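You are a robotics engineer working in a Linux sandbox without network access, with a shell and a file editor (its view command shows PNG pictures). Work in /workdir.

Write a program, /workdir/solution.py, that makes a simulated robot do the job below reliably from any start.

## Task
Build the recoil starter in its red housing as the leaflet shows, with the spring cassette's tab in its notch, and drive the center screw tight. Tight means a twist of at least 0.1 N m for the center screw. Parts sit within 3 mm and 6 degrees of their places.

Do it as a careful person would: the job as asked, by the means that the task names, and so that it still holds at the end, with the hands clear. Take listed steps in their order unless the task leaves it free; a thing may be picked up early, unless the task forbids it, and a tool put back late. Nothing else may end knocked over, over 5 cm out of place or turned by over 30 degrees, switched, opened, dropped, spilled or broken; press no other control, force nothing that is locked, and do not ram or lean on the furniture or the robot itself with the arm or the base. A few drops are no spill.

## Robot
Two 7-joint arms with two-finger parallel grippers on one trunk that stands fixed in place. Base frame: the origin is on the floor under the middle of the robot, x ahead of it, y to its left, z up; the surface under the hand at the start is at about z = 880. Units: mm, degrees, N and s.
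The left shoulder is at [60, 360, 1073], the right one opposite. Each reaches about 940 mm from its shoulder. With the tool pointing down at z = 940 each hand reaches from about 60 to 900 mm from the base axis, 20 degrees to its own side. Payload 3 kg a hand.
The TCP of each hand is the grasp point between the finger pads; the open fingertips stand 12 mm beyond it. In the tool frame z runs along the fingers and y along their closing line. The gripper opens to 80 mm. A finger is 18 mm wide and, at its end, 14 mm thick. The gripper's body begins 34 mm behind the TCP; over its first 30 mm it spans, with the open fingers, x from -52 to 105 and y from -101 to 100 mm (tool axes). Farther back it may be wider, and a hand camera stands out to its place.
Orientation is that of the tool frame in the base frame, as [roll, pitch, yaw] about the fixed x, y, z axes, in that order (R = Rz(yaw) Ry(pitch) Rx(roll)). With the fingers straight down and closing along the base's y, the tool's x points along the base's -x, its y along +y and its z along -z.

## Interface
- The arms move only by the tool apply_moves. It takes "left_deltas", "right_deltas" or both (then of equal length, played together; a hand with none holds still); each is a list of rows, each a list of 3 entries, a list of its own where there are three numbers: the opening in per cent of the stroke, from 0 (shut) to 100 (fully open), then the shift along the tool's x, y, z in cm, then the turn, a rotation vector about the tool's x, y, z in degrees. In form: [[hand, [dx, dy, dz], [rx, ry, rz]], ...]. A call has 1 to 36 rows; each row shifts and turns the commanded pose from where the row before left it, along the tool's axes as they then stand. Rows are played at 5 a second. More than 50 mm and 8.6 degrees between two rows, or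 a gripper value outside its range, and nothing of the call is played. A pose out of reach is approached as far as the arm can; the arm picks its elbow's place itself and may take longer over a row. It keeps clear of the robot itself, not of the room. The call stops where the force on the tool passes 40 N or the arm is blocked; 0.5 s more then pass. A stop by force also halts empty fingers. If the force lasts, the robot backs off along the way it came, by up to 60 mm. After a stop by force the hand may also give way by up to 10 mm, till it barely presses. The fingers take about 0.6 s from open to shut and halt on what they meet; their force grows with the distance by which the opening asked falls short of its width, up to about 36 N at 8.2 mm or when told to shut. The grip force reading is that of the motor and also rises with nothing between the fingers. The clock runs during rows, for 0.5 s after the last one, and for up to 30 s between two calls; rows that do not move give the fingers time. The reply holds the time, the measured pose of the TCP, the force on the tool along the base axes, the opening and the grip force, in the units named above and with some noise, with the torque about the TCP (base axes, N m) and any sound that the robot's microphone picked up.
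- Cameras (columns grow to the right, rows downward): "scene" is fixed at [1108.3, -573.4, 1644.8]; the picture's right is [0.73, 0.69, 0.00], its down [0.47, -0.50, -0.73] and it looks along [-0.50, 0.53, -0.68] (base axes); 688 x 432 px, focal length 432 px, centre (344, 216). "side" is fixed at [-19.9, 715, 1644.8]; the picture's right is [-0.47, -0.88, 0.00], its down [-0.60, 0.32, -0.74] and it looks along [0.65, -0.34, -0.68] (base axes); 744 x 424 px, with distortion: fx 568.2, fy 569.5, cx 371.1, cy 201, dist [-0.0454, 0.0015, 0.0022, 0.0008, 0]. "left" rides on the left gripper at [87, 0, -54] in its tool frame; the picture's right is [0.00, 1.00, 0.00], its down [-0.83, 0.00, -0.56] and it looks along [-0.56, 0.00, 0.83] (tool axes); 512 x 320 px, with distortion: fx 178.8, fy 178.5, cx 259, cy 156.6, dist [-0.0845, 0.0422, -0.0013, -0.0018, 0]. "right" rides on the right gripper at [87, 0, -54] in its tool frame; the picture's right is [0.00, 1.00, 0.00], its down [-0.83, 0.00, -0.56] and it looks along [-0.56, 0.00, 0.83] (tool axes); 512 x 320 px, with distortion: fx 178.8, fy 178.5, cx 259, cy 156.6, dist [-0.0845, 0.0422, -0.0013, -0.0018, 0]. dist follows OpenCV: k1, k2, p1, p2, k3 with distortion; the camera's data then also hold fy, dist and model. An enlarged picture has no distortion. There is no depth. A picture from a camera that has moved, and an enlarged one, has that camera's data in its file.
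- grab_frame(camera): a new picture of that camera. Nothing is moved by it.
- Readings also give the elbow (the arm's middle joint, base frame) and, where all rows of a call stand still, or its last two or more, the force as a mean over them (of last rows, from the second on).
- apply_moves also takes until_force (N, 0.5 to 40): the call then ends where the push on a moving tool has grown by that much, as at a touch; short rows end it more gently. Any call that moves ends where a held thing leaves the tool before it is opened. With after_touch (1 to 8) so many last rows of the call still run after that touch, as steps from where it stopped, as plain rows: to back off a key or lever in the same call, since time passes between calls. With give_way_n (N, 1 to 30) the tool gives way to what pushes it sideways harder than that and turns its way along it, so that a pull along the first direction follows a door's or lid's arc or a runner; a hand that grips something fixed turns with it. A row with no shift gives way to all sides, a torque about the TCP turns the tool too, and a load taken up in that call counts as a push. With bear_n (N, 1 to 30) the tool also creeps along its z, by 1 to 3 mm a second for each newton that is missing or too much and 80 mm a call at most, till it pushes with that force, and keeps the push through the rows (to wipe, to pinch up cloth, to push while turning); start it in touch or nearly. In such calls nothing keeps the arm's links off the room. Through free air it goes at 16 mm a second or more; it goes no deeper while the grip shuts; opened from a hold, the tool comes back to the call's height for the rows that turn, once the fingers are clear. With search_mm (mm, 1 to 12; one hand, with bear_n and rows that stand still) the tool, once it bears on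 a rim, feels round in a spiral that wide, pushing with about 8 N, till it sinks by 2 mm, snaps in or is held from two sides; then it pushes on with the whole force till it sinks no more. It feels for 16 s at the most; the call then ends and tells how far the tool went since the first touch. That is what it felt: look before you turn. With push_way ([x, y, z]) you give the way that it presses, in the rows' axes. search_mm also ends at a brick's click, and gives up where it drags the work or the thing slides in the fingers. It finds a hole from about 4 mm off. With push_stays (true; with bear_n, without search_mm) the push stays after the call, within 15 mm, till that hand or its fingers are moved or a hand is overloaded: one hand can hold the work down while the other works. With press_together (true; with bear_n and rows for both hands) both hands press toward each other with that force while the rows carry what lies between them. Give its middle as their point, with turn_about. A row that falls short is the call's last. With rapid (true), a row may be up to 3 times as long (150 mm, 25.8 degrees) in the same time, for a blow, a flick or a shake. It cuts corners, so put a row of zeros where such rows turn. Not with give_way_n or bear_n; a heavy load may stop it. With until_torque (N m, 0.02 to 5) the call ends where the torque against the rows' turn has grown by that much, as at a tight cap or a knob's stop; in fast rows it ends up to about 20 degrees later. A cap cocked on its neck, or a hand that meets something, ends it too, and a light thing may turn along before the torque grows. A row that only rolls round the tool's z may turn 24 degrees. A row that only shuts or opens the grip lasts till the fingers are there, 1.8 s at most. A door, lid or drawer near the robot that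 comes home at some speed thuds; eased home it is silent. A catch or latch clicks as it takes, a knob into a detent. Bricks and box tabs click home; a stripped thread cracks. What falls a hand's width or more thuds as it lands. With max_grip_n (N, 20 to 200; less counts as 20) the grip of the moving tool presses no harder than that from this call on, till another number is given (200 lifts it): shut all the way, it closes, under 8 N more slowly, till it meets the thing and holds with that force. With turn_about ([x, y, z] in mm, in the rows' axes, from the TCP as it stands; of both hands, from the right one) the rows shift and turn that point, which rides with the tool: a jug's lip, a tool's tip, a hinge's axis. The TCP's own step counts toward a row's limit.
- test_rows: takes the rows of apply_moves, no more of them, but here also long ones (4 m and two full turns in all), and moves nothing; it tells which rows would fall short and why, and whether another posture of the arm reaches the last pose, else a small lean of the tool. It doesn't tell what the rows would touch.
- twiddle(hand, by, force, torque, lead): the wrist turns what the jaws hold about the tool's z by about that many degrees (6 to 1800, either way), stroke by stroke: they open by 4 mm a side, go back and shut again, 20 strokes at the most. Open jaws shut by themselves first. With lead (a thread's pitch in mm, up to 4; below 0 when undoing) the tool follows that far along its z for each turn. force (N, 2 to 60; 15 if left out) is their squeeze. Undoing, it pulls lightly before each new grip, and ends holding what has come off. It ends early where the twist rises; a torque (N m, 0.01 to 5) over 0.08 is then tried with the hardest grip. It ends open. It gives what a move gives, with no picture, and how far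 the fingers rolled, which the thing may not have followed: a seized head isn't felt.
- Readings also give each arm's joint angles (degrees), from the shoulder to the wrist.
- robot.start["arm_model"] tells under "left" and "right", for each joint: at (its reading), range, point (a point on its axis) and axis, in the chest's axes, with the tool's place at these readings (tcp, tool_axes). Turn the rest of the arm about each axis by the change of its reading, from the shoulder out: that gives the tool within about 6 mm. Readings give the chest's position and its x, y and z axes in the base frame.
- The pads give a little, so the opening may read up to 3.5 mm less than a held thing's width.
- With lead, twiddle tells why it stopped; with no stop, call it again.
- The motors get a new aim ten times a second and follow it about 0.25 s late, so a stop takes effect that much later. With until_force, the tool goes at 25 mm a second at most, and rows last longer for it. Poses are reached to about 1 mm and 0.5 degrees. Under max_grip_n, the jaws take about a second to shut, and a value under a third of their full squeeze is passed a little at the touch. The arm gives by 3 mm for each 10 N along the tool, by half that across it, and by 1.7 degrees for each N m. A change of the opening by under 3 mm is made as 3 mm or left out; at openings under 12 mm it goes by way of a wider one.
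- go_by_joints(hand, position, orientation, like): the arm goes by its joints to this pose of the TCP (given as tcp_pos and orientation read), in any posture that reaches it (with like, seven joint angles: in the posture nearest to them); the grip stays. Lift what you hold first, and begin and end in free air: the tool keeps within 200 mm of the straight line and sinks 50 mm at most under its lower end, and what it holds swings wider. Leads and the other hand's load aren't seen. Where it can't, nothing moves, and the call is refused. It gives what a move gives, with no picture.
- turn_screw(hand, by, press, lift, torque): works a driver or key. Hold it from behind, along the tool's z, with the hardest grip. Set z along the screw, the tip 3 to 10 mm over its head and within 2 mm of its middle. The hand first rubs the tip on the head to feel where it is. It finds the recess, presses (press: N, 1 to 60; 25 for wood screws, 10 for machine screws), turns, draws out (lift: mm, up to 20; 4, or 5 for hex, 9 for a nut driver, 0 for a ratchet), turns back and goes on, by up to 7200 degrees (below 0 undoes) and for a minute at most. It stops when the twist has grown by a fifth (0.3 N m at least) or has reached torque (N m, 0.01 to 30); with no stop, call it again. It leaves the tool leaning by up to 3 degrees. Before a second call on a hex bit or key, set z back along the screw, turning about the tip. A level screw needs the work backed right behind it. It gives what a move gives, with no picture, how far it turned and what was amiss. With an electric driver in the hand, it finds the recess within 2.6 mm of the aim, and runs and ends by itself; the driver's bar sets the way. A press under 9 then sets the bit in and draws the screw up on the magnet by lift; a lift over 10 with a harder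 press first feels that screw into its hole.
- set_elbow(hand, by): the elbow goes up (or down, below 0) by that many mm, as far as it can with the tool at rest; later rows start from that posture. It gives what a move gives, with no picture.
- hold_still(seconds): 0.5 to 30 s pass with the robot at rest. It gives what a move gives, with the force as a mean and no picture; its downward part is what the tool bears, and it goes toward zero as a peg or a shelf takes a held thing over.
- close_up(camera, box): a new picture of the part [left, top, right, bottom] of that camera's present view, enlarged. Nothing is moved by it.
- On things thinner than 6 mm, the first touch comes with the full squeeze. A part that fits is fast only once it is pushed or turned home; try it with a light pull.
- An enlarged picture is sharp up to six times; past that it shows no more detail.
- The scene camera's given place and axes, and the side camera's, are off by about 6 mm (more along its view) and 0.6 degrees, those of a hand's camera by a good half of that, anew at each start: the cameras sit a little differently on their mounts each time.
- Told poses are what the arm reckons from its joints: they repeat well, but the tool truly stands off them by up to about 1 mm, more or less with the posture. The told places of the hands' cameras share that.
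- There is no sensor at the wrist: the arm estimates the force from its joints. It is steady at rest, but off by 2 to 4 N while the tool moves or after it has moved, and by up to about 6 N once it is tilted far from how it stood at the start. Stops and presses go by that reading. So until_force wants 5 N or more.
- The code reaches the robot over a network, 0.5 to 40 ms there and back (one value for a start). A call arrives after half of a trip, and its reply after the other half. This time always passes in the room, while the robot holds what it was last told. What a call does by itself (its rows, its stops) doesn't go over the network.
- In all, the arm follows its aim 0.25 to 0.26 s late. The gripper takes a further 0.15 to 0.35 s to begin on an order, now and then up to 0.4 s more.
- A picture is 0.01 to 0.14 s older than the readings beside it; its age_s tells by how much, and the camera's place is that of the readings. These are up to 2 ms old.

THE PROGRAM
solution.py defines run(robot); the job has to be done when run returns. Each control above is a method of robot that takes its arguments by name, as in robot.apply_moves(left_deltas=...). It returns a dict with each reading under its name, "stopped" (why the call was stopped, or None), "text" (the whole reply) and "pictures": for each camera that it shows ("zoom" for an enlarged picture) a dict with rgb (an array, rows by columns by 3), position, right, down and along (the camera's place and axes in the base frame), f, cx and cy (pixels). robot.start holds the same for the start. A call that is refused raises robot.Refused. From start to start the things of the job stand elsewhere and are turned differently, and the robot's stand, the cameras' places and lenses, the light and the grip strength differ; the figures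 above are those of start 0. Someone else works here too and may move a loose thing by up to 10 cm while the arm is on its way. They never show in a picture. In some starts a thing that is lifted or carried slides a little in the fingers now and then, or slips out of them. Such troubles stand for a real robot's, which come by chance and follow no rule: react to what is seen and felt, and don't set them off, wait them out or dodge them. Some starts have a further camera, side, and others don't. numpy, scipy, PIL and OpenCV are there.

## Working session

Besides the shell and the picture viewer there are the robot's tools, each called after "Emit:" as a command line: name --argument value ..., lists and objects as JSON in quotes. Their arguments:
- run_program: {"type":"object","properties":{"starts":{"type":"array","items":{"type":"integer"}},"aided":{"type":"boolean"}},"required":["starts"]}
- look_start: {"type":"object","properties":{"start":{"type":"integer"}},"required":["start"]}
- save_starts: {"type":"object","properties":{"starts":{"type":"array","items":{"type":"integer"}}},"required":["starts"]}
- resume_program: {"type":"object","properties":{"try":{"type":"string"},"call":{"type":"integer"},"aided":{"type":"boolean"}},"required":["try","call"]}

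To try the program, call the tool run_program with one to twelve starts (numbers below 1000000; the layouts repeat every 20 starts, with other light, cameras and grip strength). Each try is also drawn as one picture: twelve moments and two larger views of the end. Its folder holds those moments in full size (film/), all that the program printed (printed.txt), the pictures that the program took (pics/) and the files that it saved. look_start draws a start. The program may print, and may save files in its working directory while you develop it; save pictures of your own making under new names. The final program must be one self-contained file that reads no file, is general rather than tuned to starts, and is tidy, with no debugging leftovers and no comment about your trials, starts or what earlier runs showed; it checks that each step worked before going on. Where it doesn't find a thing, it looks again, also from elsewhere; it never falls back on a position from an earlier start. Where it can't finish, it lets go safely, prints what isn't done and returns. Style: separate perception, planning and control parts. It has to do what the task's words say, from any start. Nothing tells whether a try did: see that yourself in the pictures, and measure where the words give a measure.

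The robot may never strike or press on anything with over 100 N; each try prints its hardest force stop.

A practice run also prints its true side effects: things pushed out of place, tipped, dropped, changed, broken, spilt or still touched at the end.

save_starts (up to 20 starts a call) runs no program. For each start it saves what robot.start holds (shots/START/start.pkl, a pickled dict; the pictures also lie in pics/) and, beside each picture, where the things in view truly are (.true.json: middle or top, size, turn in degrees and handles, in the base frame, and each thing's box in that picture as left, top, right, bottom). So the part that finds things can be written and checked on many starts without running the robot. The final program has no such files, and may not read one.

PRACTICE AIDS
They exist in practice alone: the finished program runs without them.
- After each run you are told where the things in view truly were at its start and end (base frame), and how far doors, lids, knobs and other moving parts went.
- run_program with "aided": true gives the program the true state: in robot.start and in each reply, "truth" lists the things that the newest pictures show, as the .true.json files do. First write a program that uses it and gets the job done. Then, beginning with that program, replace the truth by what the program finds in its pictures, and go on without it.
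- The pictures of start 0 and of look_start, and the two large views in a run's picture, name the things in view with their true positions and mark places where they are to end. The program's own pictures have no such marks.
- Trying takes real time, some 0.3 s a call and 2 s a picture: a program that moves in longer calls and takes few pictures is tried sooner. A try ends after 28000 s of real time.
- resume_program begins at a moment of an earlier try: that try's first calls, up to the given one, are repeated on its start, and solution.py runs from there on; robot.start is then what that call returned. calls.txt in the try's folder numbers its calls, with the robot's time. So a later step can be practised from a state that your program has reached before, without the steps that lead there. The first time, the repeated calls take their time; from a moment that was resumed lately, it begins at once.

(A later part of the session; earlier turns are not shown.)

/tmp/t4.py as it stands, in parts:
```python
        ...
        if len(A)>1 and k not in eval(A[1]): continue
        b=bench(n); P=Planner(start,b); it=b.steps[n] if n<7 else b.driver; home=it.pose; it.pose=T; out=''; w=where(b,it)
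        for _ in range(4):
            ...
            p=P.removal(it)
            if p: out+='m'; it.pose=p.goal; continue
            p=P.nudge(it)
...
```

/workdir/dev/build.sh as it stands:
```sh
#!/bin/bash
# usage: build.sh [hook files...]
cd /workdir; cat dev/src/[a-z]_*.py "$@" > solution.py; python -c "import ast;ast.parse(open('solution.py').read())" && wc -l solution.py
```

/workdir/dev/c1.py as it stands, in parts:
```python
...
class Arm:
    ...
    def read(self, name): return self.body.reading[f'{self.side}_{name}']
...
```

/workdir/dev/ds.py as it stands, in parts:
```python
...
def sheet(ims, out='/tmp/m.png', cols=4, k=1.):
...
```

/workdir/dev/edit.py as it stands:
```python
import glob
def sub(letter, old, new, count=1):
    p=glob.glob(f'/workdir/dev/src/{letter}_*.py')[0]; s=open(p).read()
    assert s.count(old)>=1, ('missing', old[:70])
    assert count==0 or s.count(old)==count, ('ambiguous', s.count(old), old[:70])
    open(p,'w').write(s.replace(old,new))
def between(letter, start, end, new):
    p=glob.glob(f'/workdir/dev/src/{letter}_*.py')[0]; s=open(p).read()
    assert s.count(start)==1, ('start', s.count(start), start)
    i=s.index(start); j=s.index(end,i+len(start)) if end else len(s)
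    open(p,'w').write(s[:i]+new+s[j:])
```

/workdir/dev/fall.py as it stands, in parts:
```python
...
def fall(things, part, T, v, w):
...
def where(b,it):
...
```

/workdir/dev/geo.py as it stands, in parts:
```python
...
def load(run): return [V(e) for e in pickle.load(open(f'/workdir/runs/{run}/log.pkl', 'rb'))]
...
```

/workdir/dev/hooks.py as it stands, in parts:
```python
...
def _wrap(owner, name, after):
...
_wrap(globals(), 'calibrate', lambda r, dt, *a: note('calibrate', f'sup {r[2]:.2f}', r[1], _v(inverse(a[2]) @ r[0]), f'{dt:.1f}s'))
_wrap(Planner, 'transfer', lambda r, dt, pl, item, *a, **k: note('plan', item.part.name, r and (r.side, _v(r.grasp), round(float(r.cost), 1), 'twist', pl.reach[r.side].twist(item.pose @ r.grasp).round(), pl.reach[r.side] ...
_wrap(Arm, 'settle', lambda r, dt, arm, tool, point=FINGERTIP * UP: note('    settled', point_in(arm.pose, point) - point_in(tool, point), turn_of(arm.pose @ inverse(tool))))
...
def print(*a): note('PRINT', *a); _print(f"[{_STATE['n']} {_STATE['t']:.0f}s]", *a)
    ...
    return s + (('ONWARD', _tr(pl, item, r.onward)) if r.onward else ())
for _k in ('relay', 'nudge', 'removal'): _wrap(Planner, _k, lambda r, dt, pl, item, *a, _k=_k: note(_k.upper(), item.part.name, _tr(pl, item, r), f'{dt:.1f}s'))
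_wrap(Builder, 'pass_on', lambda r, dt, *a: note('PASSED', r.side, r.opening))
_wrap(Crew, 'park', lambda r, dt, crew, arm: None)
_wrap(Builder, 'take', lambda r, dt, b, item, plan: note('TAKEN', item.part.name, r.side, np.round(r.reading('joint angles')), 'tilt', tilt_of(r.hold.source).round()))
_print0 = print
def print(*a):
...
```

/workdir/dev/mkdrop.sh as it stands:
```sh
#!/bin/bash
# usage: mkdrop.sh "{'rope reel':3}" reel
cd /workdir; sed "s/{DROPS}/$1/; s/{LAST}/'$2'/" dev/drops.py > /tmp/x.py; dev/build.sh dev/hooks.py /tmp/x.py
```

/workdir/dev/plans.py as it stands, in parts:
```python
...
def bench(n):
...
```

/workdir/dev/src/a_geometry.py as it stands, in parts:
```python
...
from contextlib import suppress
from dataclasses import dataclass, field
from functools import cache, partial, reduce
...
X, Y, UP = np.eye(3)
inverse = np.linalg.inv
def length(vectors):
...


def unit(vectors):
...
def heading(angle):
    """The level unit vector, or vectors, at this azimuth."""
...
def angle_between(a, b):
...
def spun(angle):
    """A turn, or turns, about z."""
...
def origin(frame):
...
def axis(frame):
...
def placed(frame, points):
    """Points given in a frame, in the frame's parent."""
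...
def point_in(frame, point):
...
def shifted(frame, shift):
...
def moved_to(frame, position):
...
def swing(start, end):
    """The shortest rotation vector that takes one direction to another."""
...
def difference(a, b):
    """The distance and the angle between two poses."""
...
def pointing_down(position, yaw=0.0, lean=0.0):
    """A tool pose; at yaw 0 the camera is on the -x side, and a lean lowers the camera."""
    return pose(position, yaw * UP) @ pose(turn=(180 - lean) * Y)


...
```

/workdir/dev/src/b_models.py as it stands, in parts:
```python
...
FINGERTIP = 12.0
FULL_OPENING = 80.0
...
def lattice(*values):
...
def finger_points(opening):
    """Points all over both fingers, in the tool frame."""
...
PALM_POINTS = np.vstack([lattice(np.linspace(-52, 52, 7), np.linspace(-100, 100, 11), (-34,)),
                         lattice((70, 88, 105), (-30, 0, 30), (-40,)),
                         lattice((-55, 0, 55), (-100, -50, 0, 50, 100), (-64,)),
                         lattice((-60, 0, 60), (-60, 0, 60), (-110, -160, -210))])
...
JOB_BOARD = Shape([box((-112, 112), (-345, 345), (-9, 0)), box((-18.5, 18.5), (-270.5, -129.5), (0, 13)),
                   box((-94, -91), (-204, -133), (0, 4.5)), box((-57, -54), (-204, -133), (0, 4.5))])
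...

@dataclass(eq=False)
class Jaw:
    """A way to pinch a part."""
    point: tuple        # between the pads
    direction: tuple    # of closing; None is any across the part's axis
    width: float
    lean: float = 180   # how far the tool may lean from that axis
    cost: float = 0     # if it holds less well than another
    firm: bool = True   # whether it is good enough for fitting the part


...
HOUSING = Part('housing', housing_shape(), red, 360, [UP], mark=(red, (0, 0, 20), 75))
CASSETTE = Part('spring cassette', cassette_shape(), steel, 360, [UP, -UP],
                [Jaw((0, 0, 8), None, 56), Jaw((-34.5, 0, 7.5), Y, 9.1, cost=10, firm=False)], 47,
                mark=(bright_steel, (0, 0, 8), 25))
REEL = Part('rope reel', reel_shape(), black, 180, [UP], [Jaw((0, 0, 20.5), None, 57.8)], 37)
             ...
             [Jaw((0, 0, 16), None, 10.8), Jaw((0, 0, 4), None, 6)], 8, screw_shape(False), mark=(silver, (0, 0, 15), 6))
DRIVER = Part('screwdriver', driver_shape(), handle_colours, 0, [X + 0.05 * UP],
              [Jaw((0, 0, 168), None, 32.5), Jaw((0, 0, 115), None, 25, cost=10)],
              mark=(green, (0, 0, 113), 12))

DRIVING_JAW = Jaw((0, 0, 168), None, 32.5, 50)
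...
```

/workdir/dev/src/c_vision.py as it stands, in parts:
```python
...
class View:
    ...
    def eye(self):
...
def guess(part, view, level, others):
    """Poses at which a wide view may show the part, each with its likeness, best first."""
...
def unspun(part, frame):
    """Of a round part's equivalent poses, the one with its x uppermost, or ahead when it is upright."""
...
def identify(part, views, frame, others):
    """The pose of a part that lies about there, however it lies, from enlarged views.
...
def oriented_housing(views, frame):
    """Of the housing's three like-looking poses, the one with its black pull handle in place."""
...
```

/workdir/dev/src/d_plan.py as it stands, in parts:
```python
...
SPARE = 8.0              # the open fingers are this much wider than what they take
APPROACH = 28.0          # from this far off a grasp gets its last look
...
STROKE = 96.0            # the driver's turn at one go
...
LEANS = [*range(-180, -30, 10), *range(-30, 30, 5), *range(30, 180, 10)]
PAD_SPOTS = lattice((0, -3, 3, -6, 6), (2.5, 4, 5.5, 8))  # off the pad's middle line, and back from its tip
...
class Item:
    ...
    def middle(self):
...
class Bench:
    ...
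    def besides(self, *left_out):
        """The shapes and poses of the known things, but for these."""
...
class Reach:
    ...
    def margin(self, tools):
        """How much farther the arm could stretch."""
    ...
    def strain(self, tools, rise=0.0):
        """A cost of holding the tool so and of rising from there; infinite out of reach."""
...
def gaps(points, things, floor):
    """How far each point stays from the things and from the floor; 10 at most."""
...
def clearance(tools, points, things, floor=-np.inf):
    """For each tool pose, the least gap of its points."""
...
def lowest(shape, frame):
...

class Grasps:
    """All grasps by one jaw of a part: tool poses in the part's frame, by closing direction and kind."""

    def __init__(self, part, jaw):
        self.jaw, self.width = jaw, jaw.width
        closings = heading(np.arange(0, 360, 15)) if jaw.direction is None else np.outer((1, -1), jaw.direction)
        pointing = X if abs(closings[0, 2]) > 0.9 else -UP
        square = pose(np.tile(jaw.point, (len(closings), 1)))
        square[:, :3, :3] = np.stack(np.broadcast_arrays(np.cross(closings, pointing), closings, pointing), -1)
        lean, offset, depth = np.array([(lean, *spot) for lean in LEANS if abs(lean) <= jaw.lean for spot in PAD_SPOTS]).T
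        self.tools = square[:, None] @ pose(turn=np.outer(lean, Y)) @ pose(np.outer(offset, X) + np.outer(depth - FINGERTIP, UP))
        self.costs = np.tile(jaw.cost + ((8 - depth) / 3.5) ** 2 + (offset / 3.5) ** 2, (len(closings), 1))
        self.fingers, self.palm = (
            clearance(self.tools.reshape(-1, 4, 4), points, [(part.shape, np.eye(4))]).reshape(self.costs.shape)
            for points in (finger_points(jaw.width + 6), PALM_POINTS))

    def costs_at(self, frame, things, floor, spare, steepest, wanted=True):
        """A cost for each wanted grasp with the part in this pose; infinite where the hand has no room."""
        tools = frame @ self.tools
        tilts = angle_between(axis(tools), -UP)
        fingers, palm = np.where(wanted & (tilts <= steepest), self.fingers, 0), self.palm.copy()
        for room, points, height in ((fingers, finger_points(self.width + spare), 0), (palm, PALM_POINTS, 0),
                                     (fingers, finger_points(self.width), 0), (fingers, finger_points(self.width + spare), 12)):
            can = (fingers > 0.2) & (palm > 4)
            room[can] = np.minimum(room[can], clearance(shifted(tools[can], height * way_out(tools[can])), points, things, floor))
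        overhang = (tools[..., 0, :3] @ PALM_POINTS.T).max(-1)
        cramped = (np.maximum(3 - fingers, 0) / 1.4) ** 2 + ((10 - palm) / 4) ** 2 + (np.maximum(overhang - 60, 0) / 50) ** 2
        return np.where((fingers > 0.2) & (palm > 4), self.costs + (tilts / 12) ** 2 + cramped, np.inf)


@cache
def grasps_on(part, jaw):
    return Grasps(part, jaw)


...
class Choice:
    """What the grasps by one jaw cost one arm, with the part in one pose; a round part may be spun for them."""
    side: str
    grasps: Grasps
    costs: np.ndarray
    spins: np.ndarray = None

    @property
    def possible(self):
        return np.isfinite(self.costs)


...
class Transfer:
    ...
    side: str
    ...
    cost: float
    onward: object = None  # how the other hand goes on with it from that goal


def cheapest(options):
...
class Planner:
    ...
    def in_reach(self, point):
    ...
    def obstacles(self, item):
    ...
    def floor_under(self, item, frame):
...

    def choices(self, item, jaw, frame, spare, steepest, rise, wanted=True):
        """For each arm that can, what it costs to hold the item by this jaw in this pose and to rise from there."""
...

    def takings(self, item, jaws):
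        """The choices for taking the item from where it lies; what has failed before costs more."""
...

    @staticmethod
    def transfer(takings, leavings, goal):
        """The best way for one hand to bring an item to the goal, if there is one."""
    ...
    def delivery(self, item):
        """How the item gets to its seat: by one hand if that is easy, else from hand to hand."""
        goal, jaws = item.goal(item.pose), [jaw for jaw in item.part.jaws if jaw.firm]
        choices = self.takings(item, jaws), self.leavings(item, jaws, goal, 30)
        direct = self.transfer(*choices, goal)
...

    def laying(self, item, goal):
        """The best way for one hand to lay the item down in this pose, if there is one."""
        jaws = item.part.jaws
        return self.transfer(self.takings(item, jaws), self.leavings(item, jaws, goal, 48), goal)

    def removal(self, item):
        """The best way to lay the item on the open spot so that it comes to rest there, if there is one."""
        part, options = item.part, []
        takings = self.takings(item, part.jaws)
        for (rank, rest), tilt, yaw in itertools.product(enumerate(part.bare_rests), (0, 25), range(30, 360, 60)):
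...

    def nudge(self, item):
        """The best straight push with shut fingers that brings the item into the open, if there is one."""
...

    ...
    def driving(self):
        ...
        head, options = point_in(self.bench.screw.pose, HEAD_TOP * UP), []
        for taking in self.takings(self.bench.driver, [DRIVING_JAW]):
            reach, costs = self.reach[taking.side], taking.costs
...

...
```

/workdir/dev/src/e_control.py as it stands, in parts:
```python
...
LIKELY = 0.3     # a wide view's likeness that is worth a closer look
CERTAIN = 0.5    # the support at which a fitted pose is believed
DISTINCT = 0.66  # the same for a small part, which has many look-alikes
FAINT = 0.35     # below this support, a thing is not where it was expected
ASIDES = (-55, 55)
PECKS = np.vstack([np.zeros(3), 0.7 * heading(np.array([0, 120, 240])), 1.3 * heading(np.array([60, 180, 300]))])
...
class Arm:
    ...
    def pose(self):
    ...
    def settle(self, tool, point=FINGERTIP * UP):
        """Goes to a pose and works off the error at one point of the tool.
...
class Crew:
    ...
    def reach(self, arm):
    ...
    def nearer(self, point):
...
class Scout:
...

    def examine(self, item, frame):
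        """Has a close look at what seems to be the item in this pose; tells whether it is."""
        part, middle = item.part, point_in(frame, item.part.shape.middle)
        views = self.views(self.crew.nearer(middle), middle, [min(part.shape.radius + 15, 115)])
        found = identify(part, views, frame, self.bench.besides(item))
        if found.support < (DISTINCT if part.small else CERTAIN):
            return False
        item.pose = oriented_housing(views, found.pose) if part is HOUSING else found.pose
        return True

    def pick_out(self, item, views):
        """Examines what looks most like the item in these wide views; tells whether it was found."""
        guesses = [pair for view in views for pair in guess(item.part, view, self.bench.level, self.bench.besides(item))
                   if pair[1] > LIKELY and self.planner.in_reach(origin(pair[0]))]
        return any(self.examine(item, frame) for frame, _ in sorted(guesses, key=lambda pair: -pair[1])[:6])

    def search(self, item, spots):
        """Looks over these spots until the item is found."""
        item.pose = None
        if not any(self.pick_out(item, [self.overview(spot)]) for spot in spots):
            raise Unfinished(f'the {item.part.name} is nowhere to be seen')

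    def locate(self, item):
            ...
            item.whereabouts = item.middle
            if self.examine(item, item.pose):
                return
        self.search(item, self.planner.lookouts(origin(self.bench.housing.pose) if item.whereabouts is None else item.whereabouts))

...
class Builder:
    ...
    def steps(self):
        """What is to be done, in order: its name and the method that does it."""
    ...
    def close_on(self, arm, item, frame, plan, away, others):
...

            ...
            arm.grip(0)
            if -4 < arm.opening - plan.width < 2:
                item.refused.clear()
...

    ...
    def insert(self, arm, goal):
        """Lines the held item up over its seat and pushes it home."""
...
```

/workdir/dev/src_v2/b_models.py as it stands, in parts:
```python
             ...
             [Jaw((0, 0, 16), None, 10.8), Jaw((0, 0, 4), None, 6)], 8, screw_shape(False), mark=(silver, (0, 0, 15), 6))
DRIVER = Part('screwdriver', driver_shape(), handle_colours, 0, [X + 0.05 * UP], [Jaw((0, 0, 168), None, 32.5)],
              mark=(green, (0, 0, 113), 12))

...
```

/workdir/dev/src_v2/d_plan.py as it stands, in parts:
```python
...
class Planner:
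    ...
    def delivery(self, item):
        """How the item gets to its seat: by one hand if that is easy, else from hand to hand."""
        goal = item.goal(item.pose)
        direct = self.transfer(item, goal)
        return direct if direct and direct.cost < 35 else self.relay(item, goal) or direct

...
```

```bash
cd /workdir; cat > /tmp/t5.py <<'E'
import sys; A=sys.argv[1:]
__name__='x'; exec(open('/workdir/dev/fall.py').read())
F=pickle.load(open('/tmp/falls.pkl','rb'))
from PIL import Image, ImageDraw
ims=[]
for n,k in eval(A[0]):
    b=bench(n); P=Planner(start,b); it=b.steps[n] if n<7 else b.driver; it.pose=F[n][k]
    s=f'{n} {k} {where(b,it)} '
    for j in it.part.jaws:
        g=grasps_on(it.part,j); c=g.costs_at(it.pose,P.obstacles(it),P.floor_under(it,it.pose),8,48); c5=g.costs_at(it.pose,P.obstacles(it),P.floor_under(it,it.pose),4,48)
        s+=f'| {np.isfinite(c).sum()}/{np.isfinite(c5).sum()}/{sum(t.possible.sum() for t in P.takings(it,[j]))} '
    print(s)
    R=max(45,it.part.shape.radius+20); g=np.linspace(-R,R,240); Yy,Xx=np.meshgrid(g,g); H=np.zeros(Xx.shape); M=H>1
    for z in np.arange(1,62,1.5):
        p=np.stack([it.middle[0]-Xx,it.middle[1]-Yy,0*Xx+889+z],-1)
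        o=gaps(p,P.obstacles(it),0)<0; me=gaps(p,[(it.part.shape,it.pose)],0)<0; H[o|me]=z; M[o]=False; M[me]=True
    im=np.dstack([H*4+20]*3); im[M,2]=0; im[M,0]+=60; im=np.clip(im,0,255).astype(np.uint8); cv2.putText(im,f'{n} {k}',(3,15),0,.5,(0,255,255)); ims.append(im)
sheet(ims,cols=6)
E
OMP_NUM_THREADS=1 python /tmp/t5.py "[(3,2),(3,7),(3,8),(3,12),(3,17),(3,20),(3,25),(3,28),(3,29),(3,36),(3,39),(3,10),(4,1),(4,3),(4,6),(4,7),(4,15),(4,16),(0,30),(0,24),(2,21),(2,16),(7,17),(7,38)]"; cat /tmp/o2.txt | tail -3
```

```text
3 2 r  41 h  28 tilt  90 awry  1 | 0/0/0 | 0/0/0 | 0/0/0 | 0/0/0 
3 7 r  18 h  38 tilt  26 awry 26 | 158/165/0 | 0/0/0 | 0/0/0 | 0/0/0 
3 8 r  20 h  38 tilt  26 awry 26 | 207/212/0 | 0/0/0 | 0/0/0 | 0/0/0 
3 12 r  23 h  38 tilt  40 awry 40 | 51/51/0 | 0/0/0 | 0/0/0 | 0/0/0 
3 17 r  16 h  38 tilt  69 awry 22 | 0/0/0 | 0/0/0 | 0/0/0 | 0/0/0 
3 20 r  20 h  38 tilt  26 awry 26 | 183/183/0 | 0/0/0 | 0/0/0 | 0/0/0 
3 25 r  19 h  38 tilt  81 awry 18 | 0/0/0 | 0/0/0 | 0/0/0 | 0/0/0 
3 28 r  81 h   0 tilt  18 awry 18 | 0/0/0 | 0/0/0 | 0/0/0 | 0/0/0 
3 29 r  38 h  28 tilt  90 awry  1 | 0/0/0 | 0/0/0 | 0/0/0 | 0/0/0 
3 36 r  52 h  28 tilt  90 awry  3 | 0/0/0 | 0/0/0 | 0/0/0 | 0/0/0 
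3 39 r  86 h   0 tilt  38 awry 38 | 0/0/0 | 0/0/0 | 0/0/0 | 0/0/0 
3 10 r  68 h  21 tilt  40 awry 40 | 0/0/0 | 0/0/0 | 0/0/0 | 0/0/0 
4 1 r  49 h  28 tilt  90 awry  3 | 0/0/0 | 0/0/0 | 0/0/0 | 0/0/0 
4 3 r 157 h   1 tilt  58 awry 58 | 0/0/0 | 0/0/0 | 10/10/4 | 0/0/0 
4 6 r  40 h  28 tilt  90 awry  1 | 0/0/0 | 0/0/0 | 0/0/0 | 0/0/0 
4 7 r  41 h  28 tilt  90 awry  3 | 0/0/0 | 0/0/0 | 0/0/0 | 0/0/0 
4 15 r  54 h  19 tilt  21 awry 21 | 0/0/0 | 0/0/0 | 0/0/0 | 341/353/357 
4 16 r  37 h  28 tilt  90 awry  1 | 0/0/0 | 0/0/0 | 0/0/0 | 0/0/0 
0 30 r  41 h   5 tilt   6 awry  6 | 0/0/0 | 0/0/0 
0 24 r  40 h   5 tilt 174 awry  6 | 0/0/0 | 0/0/0 
2 21 r  55 h  28 tilt 180 awry 90 | 0/0/0 | 0/0/0 
2 16 r  90 h   0 tilt 180 awry 90 | 0/0/0 | 0/0/0 
7 17 r  68 h  -6 tilt 118 awry 31 | 436/436/0 | 292/295/0 
7 38 r  88 h   1 tilt  90 awry  3 | 291/330/0 | 0/0/0 
   6 0 r  20 h  50 tilt  80 awry  0 nmR 18
   6 1 r 116 h   0 tilt  80 awry  0 nnR 18
   6 2 r  60 h   5 tilt  80 awry  0 X None
```

View /tmp/m.png

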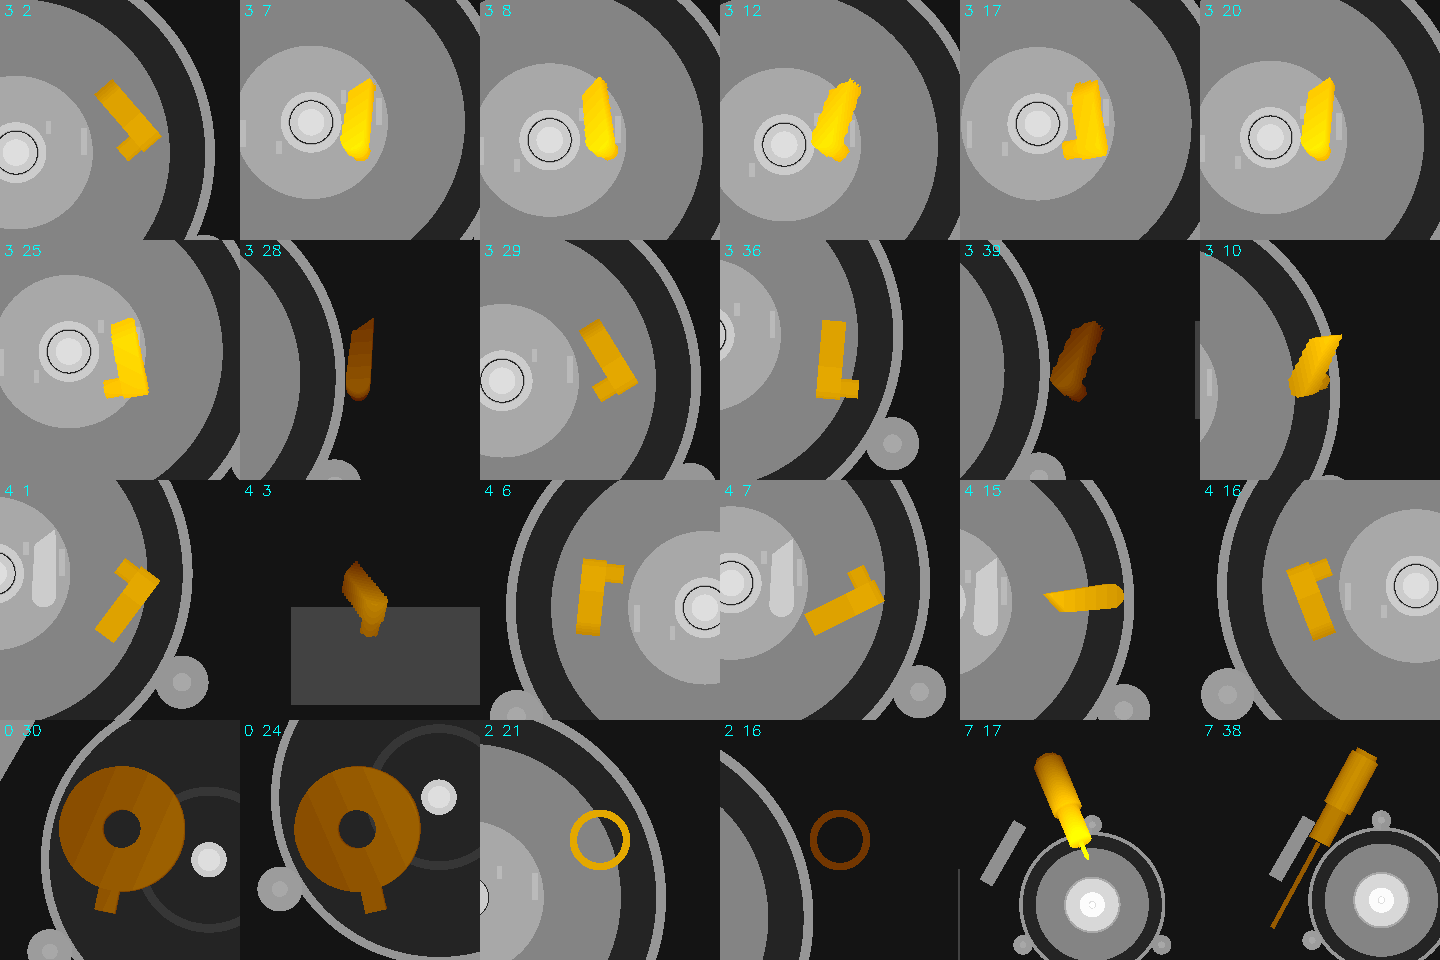

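```bash
cd /workdir; cat > /tmp/t.py <<'E'
__name__='x'; exec(open('/workdir/dev/fall.py').read())
F=pickle.load(open('/tmp/falls.pkl','rb'))
for n,k in ((3,7),(7,17),(7,38),(7,10),(7,34),(7,39),(7,13)):
    b=bench(n); P=Planner(start,b); it=b.steps[n] if n<7 else b.driver; it.pose=F[n][k]
    g=grasps_on(it.part,it.part.jaws[0]); c=g.costs_at(it.pose,P.obstacles(it),P.floor_under(it,it.pose),8,48); T=(it.pose@g.tools)[np.isfinite(c)]
    print(n,k,point_in(it.pose,it.part.jaws[0].point),len(T),len(T) and (axis(T).min(0),axis(T).max(0),[(r.margin(T).max().round(),r.margin(shifted(T,53*UP)).max().round()) for r in P.reach.values()]))
E
OMP_NUM_THREADS=1 python /tmp/t.py
```

```text
3 7 [770.77 -38.95 937.61] 158 (array([-0.41, -0.61, -0.95]), array([-0.23,  0.25, -0.68]), [(np.float64(-38.0), np.float64(-41.0)), (np.float64(1.0), np.float64(-7.0))])
7 17 [887.21  14.63 910.56] 436 (array([-0.65, -0.47, -1.  ]), array([ 0.13,  0.43, -0.76]), [(np.float64(-46.0), np.float64(-50.0)), (np.float64(-78.0), np.float64(-82.0))])
7 38 [886.57  11.9  904.98] 291 (array([-0.57, -0.31, -1.  ]), array([ 0.15,  0.38, -0.76]), [(np.float64(-55.0), np.float64(-59.0)), (np.float64(-81.0), np.float64(-85.0))])
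7 10 [916.58  80.73 895.99] 257 (array([-0.36, -0.46, -1.  ]), array([ 0.14,  0.41, -0.87]), [(np.float64(-52.0), np.float64(-55.0)), (np.float64(-103.0), np.float64(-104.0))])
7 34 [908.51 -88.85 895.99] 214 (array([-0.26, -0.34, -1.  ]), array([ 0.  ,  0.34, -0.91]), [(np.float64(-135.0), np.float64(-139.0)), (np.float64(-64.0), np.float64(-67.0))])
7 39 [ 961.04 -415.92  895.99] 0 0
7 13 [1059.15 -336.4   895.99] 449 (array([-0.43, -0.47, -1.  ]), array([ 0.41,  0.3 , -0.77]), [(np.float64(-354.0), np.float64(-355.0)), (np.float64(-107.0), np.float64(-108.0))])
```

```bash
cd /workdir; cat > /tmp/ed.py <<'E'
import sys; sys.path.insert(0,'/workdir/dev')
from edit import *
sub('b','''    firm: bool = True   # whether it is good enough for fitting the part
''','')
sub('b','''[UP, -UP],
                [Jaw((0, 0, 8), None, 56), Jaw((-34.5, 0, 7.5), Y, 9.1, cost=10, firm=False)], 47,
                mark''','''[UP, -UP], [Jaw((0, 0, 8), None, 56)], 47,
                mark''')
sub('b','''[X + 0.05 * UP],
              [Jaw((0, 0, 168), None, 32.5), Jaw((0, 0, 115), None, 25, cost=10)],
''','''[X + 0.05 * UP], [Jaw((0, 0, 168), None, 32.5)],
''')
between('d','class Grasps:','    def costs_at','''class Grasps:
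    """Grasps of one width on a part: a table of tool poses in the part's frame, and what each costs.

    If they go all round, each row is the one before it, turned on about the part's axis.
    """

    def __init__(self, part, width, tools, costs, all_round=False):
        self.width, self.tools, self.costs, self.all_round = width, tools, costs, all_round
        self.fingers, self.palm = (clearance(tools.reshape(-1, 4, 4), points, [(part.shape, np.eye(4))]).reshape(tools.shape[:2])
                                   for points in (finger_points(width + 6), PALM_POINTS))

''')
sub('d','''spare, steepest, wanted=True):
        """A cost for each wanted grasp''','''spare, steepest, wanted):
        """A cost for each wanted grasp''')
between('d','@cache\ndef grasps_on','@dataclass\nclass Choice','''@cache
def jaw_grasps(part, jaw):
    """All grasps by one jaw of a part."""
    closings = heading(np.arange(0, 360, 15)) if jaw.direction is None else np.outer((1, -1), jaw.direction)
    pointing = X if abs(closings[0, 2]) > 0.9 else -UP
    square = pose(np.tile(jaw.point, (len(closings), 1)))
    square[:, :3, :3] = np.stack(np.broadcast_arrays(np.cross(closings, pointing), closings, pointing), -1)
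    lean, offset, depth = np.array([(lean, *spot) for lean in LEANS if abs(lean) <= jaw.lean for spot in PAD_SPOTS]).T
    tools = square[:, None] @ pose(turn=np.outer(lean, Y)) @ pose(np.outer(offset, X) + np.outer(depth - FINGERTIP, UP))
    costs = jaw.cost + ((8 - depth) / 3.5) ** 2 + (offset / 3.5) ** 2
    return Grasps(part, jaw.width, tools, costs, jaw.direction is None)


def firm_grasps(part):
    return [jaw_grasps(part, jaw) for jaw in part.jaws]


def makeshift_grasps(part, frame):
    """Pinches from above on whatever of the part comes between the pads, good enough to move it aside."""
    leans = pose(turn=[lean for lean in lattice(*[range(-45, 46, 15)] * 2, (0,)) if length(lean) < 48])
    turns = inverse(frame) @ (leans[:, None] @ pointing_down(0 * UP, np.arange(0, 360, 15))).reshape(-1, 4, 4)
    turns = moved_to(turns, part.shape.middle)
    body = placed(inverse(turns), part.shape.hull)
    x, y, z = np.moveaxis(body, -1, 0).copy()
    found = []
    for offset, depth in lattice(np.linspace(-1, 1, 11) * (part.shape.radius + 2), (3.5, 5.5, 8, 12, 18, 24)):
        aside = np.abs(x - offset)
        tip = np.min(z, 1, where=aside < 8.7, initial=1e3) + depth
        rim, ends, spots, slips = np.maximum(aside - 8.7, z - tip[:, None]), [], [], []
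        for across in (y, -y):
            ends.append(np.max(across, 1, where=rim < 0, initial=-1e3))
            slips.append(ends[-1] - np.max(across, 1, where=rim < -1.5, initial=-2e3))
            touching = (rim < 0) & (across > ends[-1][:, None] - 0.8)
            spots.append(np.einsum('ij,ijk->ik', touching, body) / (touching.sum(1)[:, None] + 1e-9))
        tools = turns @ pose(np.column_stack([offset + 0 * tip, (ends[0] - ends[1]) / 2, tip - FINGERTIP]))
        costs = (12 + (angle_between(spots[0] - spots[1], Y) / 10) ** 2 + 10 * np.max(slips, 0) ** 2
                 + (offset / 15) ** 2 + 12 / depth)
        found.append((tools, costs, np.ceil((ends[0] + ends[1]) / 3) * 3))
    tools, costs, widths = map(np.concatenate, zip(*found))
    good = (costs < 60) & (widths > 3) & (widths <= FULL_OPENING - SPARE)
    return [Grasps(part, width, tools[None, good & (widths == width)], costs[good & (widths == width)])
            for width in np.unique(widths[good])]


''')
sub('d','''    """What the grasps by one jaw cost one arm''','''    """What some grasps cost one arm''')
between('d','    def choices(self','    @staticmethod','''    def choices(self, item, grasps, frame, spare, steepest, rise, wanted=True):
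        """For each arm that can, what it costs to hold the item by these grasps in this pose and to rise from there."""
        strains = {side: reach.strain(frame @ grasps.tools, rise) for side, reach in self.reach.items()}
        wanted = wanted & np.isfinite(list(strains.values())).any(0)
        costs = grasps.costs_at(frame, self.obstacles(item), self.floor_under(item, frame), spare, steepest, wanted)
        choices = [Choice(side, grasps, costs + strain, np.zeros(costs.shape)) for side, strain in strains.items()]
        return [choice for choice in choices if choice.possible.any()]

    def takings(self, item, kinds):
        """The choices for taking the item from where it lies; what has failed before costs more."""
        choices = [choice for grasps in kinds for choice in self.choices(item, grasps, item.pose, SPARE, 48, APPROACH)]
        for choice, tool in itertools.product(choices, item.refused):
            distance, angle = difference(tool, (item.pose @ choice.grasps.tools).reshape(-1, 4, 4))
            choice.costs += 6 * np.exp(-(distance / 4) ** 2 - (angle / 25) ** 2).reshape(choice.costs.shape)
        return choices

    def leavings(self, item, goal, steepest):
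        """The choices for leaving the item at the goal."""
        rise = max(self.bench.top + 8 - lowest(item.part.shape, goal), 15)
        choices = [choice for grasps in firm_grasps(item.part) for choice in self.choices(item, grasps, goal, 5, steepest, rise)]
        for choice in choices:
            if item.part.period == 0 and choice.grasps.all_round:
                costs = choice.costs
                choice.spins = (costs.argmin(0) - np.arange(len(costs))[:, None]) * 360 / len(costs)
                choice.costs = np.broadcast_to(costs.min(0), costs.shape)
        return choices

''')
sub('d','''    spins: np.ndarray = None''','''    spins: np.ndarray''')
sub('d','''        goal, jaws = item.goal(item.pose), [jaw for jaw in item.part.jaws if jaw.firm]
        choices = self.takings(item, jaws), self.leavings(item, jaws, goal, 30)''','''        goal = item.goal(item.pose)
        choices = self.takings(item, firm_grasps(item.part)), self.leavings(item, goal, 30)''')
sub('d','''        jaws = item.part.jaws
        return self.transfer(self.takings(item, jaws), self.leavings(item, jaws, goal, 48), goal)''','''        return self.transfer(self.takings(item, firm_grasps(item.part)), self.leavings(item, goal, 48), goal)''')
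between('d','''        takings = self.takings(item, part.jaws)''','''    def nudge''','''        takings = self.takings(item, firm_grasps(part) + makeshift_grasps(part, item.pose))
        limit = min((taking.costs.min() for taking in takings), default=0) + 10
        for (rank, rest), tilt, yaw in itertools.product(enumerate(part.bare_rests), (0, 25), range(30, 360, 60)):
            turn = swing(item.pose[:3, :3] @ rest, UP)
            frame = spun(yaw) @ pose(turn=turn - unit(turn) * min(tilt, length(turn))) @ item.pose
            goal = shifted(frame, self.open_spot - [*point_in(frame, part.shape.middle)[:2], lowest(part.shape, frame)])
            for taking in (taking for taking in takings if taking.costs.min() < limit):
                option = self.transfer([taking], self.choices(item, taking.grasps, goal, 5, 48, 50, taking.costs < limit), goal)
                if option:
                    options.append(replace(option, cost=option.cost + 5 * rank + tilt / 5, shrink=option.width - 2.5))
        return cheapest(options)

''')
sub('d','''    onward: object = None  # how the other hand goes on with it from that goal
''','''    onward: object = None  # how the other hand goes on with it from that goal
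    shrink: float = 4      # by how much the fingers may shut farther than the width
''')
sub('a','import dataclass, field','import dataclass, field, replace')
sub('d','self.takings(self.bench.driver, [DRIVING_JAW])','self.takings(self.bench.driver, [jaw_grasps(DRIVER, DRIVING_JAW)])')
sub('e','if -4 < arm.opening - plan.width < 2:','if -plan.shrink < arm.opening - plan.width < 2:')
sub('a','''    return pose(position, yaw * UP) @''','''    return pose(position, np.multiply.outer(yaw, UP)) @''')
sub('a','''def inverse''','''def inverse''') if False else None
E
python /tmp/ed.py; sed -i 's/it.pose=T; out/it.pose=unspun(it.part,T@pose((0,0,9.6),180*X)) if n==2 and tilt_of(T)>100 else T; out/' /tmp/t4.py
export OMP_NUM_THREADS=1; (timeout 560 python /tmp/t4.py 3 "[0,2,5,7,8,10,12,14,17,25,28,29,32,36,38,39]" > /tmp/o1.txt 2>&1 &  timeout 560 python /tmp/t4.py 4 "[0,1,3,5,6,7,10,12,15,16,17,23,30,33]" > /tmp/o2.txt 2>&1; wait); cat /tmp/o1.txt /tmp/o2.txt
```

```text
   3 0 r  66 h  24 tilt 134 awry 44 mR 19
   3 2 r  41 h  28 tilt  90 awry  1 mR 18
   3 5 r  65 h   5 tilt  26 awry 26 X None
   3 7 r  18 h  38 tilt  26 awry 26 mD 25
   3 8 r  20 h  38 tilt  26 awry 26 mD 25
   3 10 r  68 h  21 tilt  40 awry 40 mmR 20
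   3 12 r  23 h  38 tilt  40 awry 40 mD 26
   3 14 r  63 h   5 tilt  18 awry 18 X None
   3 17 r  16 h  38 tilt  69 awry 22 mR 17
   3 25 r  19 h  38 tilt  81 awry 18 mR 17
   3 28 r  81 h   0 tilt  18 awry 18 nnnn 5
   3 29 r  38 h  28 tilt  90 awry  1 mR 18
   3 32 r  19 h  38 tilt  61 awry 29 mmmm 34
   3 36 r  52 h  28 tilt  90 awry  3 mR 19
   3 38 r 124 h  -0 tilt  90 awry  3 mR 19
   3 39 r  86 h   0 tilt  38 awry 38 mD 26
pawl {'mR': 7, 'X': 2, 'mD': 4, 'mmR': 1, 'nnnn': 1, 'mmmm': 1} 136s
   4 0 r  15 h  38 tilt  90 awry 41 mR 19
   4 1 r  49 h  28 tilt  90 awry  3 mR 19
   4 3 r 157 h   1 tilt  58 awry 58 mR 24
   4 5 r  17 h  38 tilt  65 awry 25 mmmm 34
   4 6 r  40 h  28 tilt  90 awry  1 mR 17
   4 7 r  41 h  28 tilt  90 awry  3 mR 19
   4 10 r 157 h  -0 tilt  90 awry  3 mR 18
   4 12 r  92 h  -0 tilt  90 awry  3 mR 18
   4 15 r  54 h  19 tilt  21 awry 21 X None
   4 16 r  37 h  28 tilt  90 awry  1 mR 18
   4 17 r  17 h  37 tilt  90 awry  1 mR 17
   4 23 r 104 h  -0 tilt  90 awry  3 mR 17
   4 30 r  63 h   5 tilt  90 awry 78 mR 29
   4 33 r  55 h  20 tilt  13 awry 13 X None
pawl {'mR': 11, 'mmmm': 1, 'X': 2} 88s
```

```bash
cd /workdir; cat > /tmp/ed.py <<'E'
import sys; sys.path.insert(0,'/workdir/dev')
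from edit import *
between('d','''        for (rank, rest), tilt, yaw in''','''            goal = shifted(frame, self.open_spot''','''        turns = [(0 * UP, 20)]
        for (rank, rest), tilt in itertools.product(enumerate(part.bare_rests), (0, 25)):
            turn = swing(item.pose[:3, :3] @ rest, UP)
            turns.append((turn - unit(turn) * min(tilt, length(turn)), 5 * rank + tilt / 5))
        for (turn, drawback), yaw in itertools.product(turns, range(30, 360, 60)):
            frame = spun(yaw) @ pose(turn=turn) @ item.pose
''')
sub('d','option.cost + 5 * rank + tilt / 5','option.cost + drawback')
E
python /tmp/ed.py; python - <<'E'
s=open('/tmp/t4.py').read()
s=s.replace("it.pose=p.goal; continue","it.pose=settle(b,it,p.goal); continue").replace("F=pickle","def settle(b,it,T): return unspun(it.part,fall(b.besides(it)+[(JOB_BOARD,b.housing.pose)],it.part,shifted(T,.5*UP),0*UP,0*UP))\nF=pickle")
open('/tmp/t4.py','w').write(s)
E
export OMP_NUM_THREADS=1; (timeout 570 python /tmp/t4.py 0,7,2,5 > /tmp/o1.txt 2>&1 &  timeout 570 python /tmp/t4.py 6,3 > /tmp/o2.txt 2>&1; wait); cat /tmp/o1.txt /tmp/o2.txt
```

```text
   0 24 r  40 h   5 tilt 174 awry  6 mmmm 34
spring cassette {'D': 30, 'mD': 9, 'mmmm': 1} 87s
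   7 5 r 549 h  -8 tilt  90 awry  3 X None
   7 10 r 237 h  -8 tilt  90 awry  3 X None
   7 13 r 440 h  -8 tilt  90 awry  3 X None
   7 37 r 504 h  -8 tilt  90 awry  3 X None
   7 39 r 425 h  -8 tilt  90 awry  3 X None
screwdriver {'D': 23, 'mD': 12, 'X': 5} 53s
friction collar {'D': 40} 29s
friction plate {'D': 38, 'R': 2} 61s
   6 2 r  60 h   5 tilt  80 awry  0 X None
   6 25 r  63 h   5 tilt 180 awry  0 X None
center screw {'mR': 6, 'X': 2, 'R': 28, 'D': 4} 128s
   3 5 r  65 h   5 tilt  26 awry 26 X None
   3 7 r  18 h  38 tilt  26 awry 26 mmmm 45
   3 8 r  20 h  38 tilt  26 awry 26 mmmm 46
   3 14 r  63 h   5 tilt  18 awry 18 X None
   3 19 r  63 h   5 tilt  17 awry 17 X None
   3 20 r  20 h  38 tilt  26 awry 26 mmmm 45
pawl {'mR': 19, 'R': 15, 'X': 3, 'mmmm': 3} 185s
```

```bash
cd /workdir; cat > /tmp/t.py <<'E'
__name__='x'; exec(open('/workdir/dev/fall.py').read())
F=pickle.load(open('/tmp/falls.pkl','rb'))
def settle(b,it,T): return unspun(it.part,fall(b.besides(it)+[(JOB_BOARD,b.housing.pose)],it.part,shifted(T,.5*UP),0*UP,0*UP))
for n,k in ((3,7),(0,24)):
    b=bench(n); P=Planner(start,b); it=b.steps[n]; it.pose=F[n][k]
    for _ in range(2):
        p=P.removal(it); print(p.side,p.width,round(p.cost),'goal up',UP@p.goal[:3,:3],'tool',axis(it.pose@p.grasp),axis(p.goal@p.grasp)); it.pose=settle(b,it,p.goal); print(where(b,it),UP@it.pose[:3,:3],it.middle)
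        print([(t.side,t.grasps.width,t.possible.sum()) for t in P.takings(it,firm_grasps(it.part))],[(t.side,t.grasps.width,t.possible.sum()) for t in P.leavings(it,it.goal(it.pose),30)])
E
OMP_NUM_THREADS=1 python /tmp/t.py | sed 's/np.int64//g'
```

```text
right 33.0 50 goal up [-0.35 -0.27  0.9 ] tool [ 0.  0. -1.] [ 0. -0. -1.]
r 226 h  -9 tilt  26 awry 26 [-0.35 -0.27  0.9 ] [542.99  -0.07 884.97]
[('left', 8.6, (46)), ('right', 8.6, (46))] [('left', 30, (50)), ('right', 30, (80))]
right 8.6 46 goal up [-0.35 -0.27  0.9 ] tool [-0.27  0.03 -0.96] [ 0.03  0.27 -0.96]
r 226 h  -9 tilt  26 awry 26 [-0.35 -0.27  0.9 ] [543.    -0.08 884.97]
[('left', 8.6, (92)), ('right', 8.6, (92))] [('left', 30, (50)), ('right', 30, (80))]
left 57.0 38 goal up [ 0. -0. -1.] tool [ 0. -0. -1.] [-0.09  0.07 -0.99]
r 226 h  -9 tilt 180 awry  0 [ 0.  0. -1.] [543.    -0.08 884.7 ]
[] [('left', 56, (148)), ('right', 56, (295))]
left 57.0 34 goal up [-0. -0. -1.] tool [ 0. -0. -1.] [-0. -0. -1.]
r 226 h  -9 tilt 180 awry  0 [ 0. -0. -1.] [543.    -0.08 884.7 ]
[] [('left', 56, (148)), ('right', 56, (295))]
```

```bash
cd /workdir; cat > /tmp/ed.py <<'E'
import sys; sys.path.insert(0,'/workdir/dev')
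from edit import *
sub('d','turns = [(0 * UP, 20)]','turns = [(0 * UP, 60)]')
sub('d','(part.bare_rests), (0, 25))','(part.bare_rests), (0, 15, 30))')
sub('d','default=0) + 10','default=0) + 25')
sub('d','5 * rank + tilt / 5','5 * rank + tilt / 3')
sub('b','''[UP, -UP], [Jaw((0, 0, 8), None, 56)], 47,
                mark''','''[UP, -UP],
                [Jaw((0, 0, 8), None, 56), Jaw((0, 0, 1.5), None, 56, cost=4)], 47, mark''')
between('e','    def examine(self','    def search(self','''    def examine(self, item, frame):
        """Has a close look at what seems to be the item in this pose; returns the fit if it is."""
        part, middle = item.part, point_in(frame, item.part.shape.middle)
        views = self.views(self.crew.nearer(middle), middle, [min(part.shape.radius + 15, 115)])
        found = identify(part, views, frame, self.bench.besides(item))
        if part is HOUSING:
            found.pose = oriented_housing(views, found.pose)
        return found if found.support > (DISTINCT if part.small else CERTAIN) else None

    def pick_out(self, item, views):
        """Examines what looks most like the item in these wide views; tells whether it was found."""
        guesses = [pair for view in views for pair in guess(item.part, view, self.bench.level, self.bench.besides(item))
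                   if pair[1] > LIKELY and self.planner.in_reach(origin(pair[0]))]
        fits = []
        for frame, _ in sorted(guesses, key=lambda pair: -pair[1])[:6]:
            fits += filter(None, [self.examine(item, frame)])
            if any(found.support > OBVIOUS for found in fits):
                break
        item.pose = max(fits, key=lambda found: found.support).pose if fits else None
        return bool(fits)

''')
sub('e','''            if self.examine(item, item.pose):
                return''','''            found = self.examine(item, item.pose)
            if found:
                item.pose = found.pose
                return''')
sub('e','''FAINT = 0.35 ''','''OBVIOUS = 0.66   # above this support, no other candidate needs a look
FAINT = 0.35 ''')
E
python /tmp/ed.py; export OMP_NUM_THREADS=1; (timeout 570 python /tmp/t4.py 0 "[24,30]" > /tmp/o1.txt 2>&1 &  timeout 570 python /tmp/t4.py 3 "[7,8,32,28]" > /tmp/o2.txt 2>&1; wait); cat /tmp/o1.txt /tmp/o2.txt; grep -h "identify.*examine" runs/018*/events.txt runs/026*/events.txt | sed -E 's/.*identify (.*) examine sup ([0-9.]+).*/\1 \2/' | sort | awk '{k=$0; sub(/ [0-9.]+$/,"",k); a[k]=a[k]" "$NF} END{for(k in a) print k,a[k]}'
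```

```text
   0 24 r  40 h   5 tilt 174 awry  6 R 31
   0 30 r  41 h   5 tilt   6 awry  6 mD 10
spring cassette {'R': 1, 'mD': 1} 7s
   3 7 r  18 h  38 tilt  26 awry 26 mR 21
   3 8 r  20 h  38 tilt  26 awry 26 mR 21
   3 28 r  81 h   0 tilt  18 awry 18 mR 22
   3 32 r  19 h  38 tilt  61 awry 29 mR 17
pawl {'mR': 4} 30s
center screw  0.00 0.00 0.11 0.17 0.31 0.32 0.35 0.38 0.43 0.44 0.46 0.46 0.49 0.51 0.54 0.59 0.61 0.87 0.87 0.88 0.88 0.89 0.89 0.90 0.90 0.90 0.91 0.92 0.92 0.94 0.96 0.96 0.97
pawl  0.92 0.93 0.94 0.94 0.96 0.96 0.98 0.98 0.98 0.98 0.98 0.99 0.99 0.99 0.99 0.99 0.99 0.99 0.99 0.99 0.99 0.99 0.99 0.99 1.00 1.00 1.00 1.00 1.00 1.00 1.00 1.00
friction plate  0.79 0.79 0.80 0.80 0.81 0.82 0.83 0.84 0.85 0.87 0.87 0.88 0.88 0.89 0.90 0.91
rope reel  0.24 0.66 0.76 0.77 0.78 0.78 0.82 0.89 0.90 0.90 0.91 0.91 0.92 0.92 0.92 0.92 0.93 0.93 0.93 0.93 0.94 0.95
screwdriver  0.72 0.73 0.73 0.73 0.74 0.75 0.75 0.76 0.78 0.78 0.79 0.79 0.80 0.81 0.82 0.83 0.84 0.84 0.85 0.86 0.86 0.86 0.89 0.90
spring cassette  0.13 0.21 0.37 0.42 0.62 0.62 0.64 0.65 0.67 0.69 0.70 0.70 0.71 0.71 0.71 0.72 0.73 0.73 0.74 0.74 0.74 0.74 0.75 0.75 0.75 0.75 0.76 0.76 0.76 0.77 0.77 0.78 0.79 0.79
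housing  0.87 0.91 0.91 0.92 0.92 0.92 0.93 0.93 0.94 0.94
friction collar  0.23 0.71 0.72 0.74 0.81 0.82 0.83 0.83 0.84 0.85 0.87 0.87 0.87 0.88 0.88 0.89 0.89 0.90
```

```bash
cd /workdir; cat > /tmp/ed.py <<'E'
import sys; sys.path.insert(0,'/workdir/dev')
from edit import *
sub('e','''DISTINCT = 0.66  # the same for a small part, which has many look-alikes
OBVIOUS = 0.66   # above this support, no other candidate needs a look
''','''DISTINCT = 0.66  # the support that no look-alike reaches; a small part, which has many, needs it
''')
sub('e','> OBVIOUS','> DISTINCT')
E
python /tmp/ed.py; python - <<'E'
s=open('/workdir/dev/hooks.py').read()
import re
i=s.index("_wrap(Planner, 'transfer'"); j=s.index('\n',i)
s=s[:i]+s[j+1:]
s=s.replace("for _k in ('relay', 'nudge', 'removal')","for _k in ('delivery', 'laying', 'nudge', 'removal')")
s=s.replace("_wrap(Crew, 'park', lambda r, dt, crew, arm: None)\n","")
open('/workdir/dev/hooks.py','w').write(s)
E
cat > dev/brief.sh <<'E'
#!/bin/bash
# usage: brief.sh RUN : events after each drop, in short
awk '/DROPPED|PRINT/{f=1} f' /workdir/runs/$1/events.txt | grep -E "DROPPED|PRINT|PASSED|DELIVERY|LAYING|NUDGE|REMOVAL|DONE|Traceback|Error|SITS.*False|STROKE${3:+|$3}" | grep -v "on purpose" | sed -E "s/np.float64//g; s/'starter pawl', //g; s/\[[-0-9., ]{25,}\]//g; s/ +/ /g; s/Trying again: //; s/ , / /g; s/'goal', ,? ?'twist', //g; s/'//g; s/^\[([0-9]+) [0-9]+s\]/\1/; s/spring |rope |friction |center //g" | cut -c1-${2:-150}
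E
dev/mkdrop.sh "{'spring cassette':3,'rope reel':3}" reel
```

```text
2095 solution.py
```

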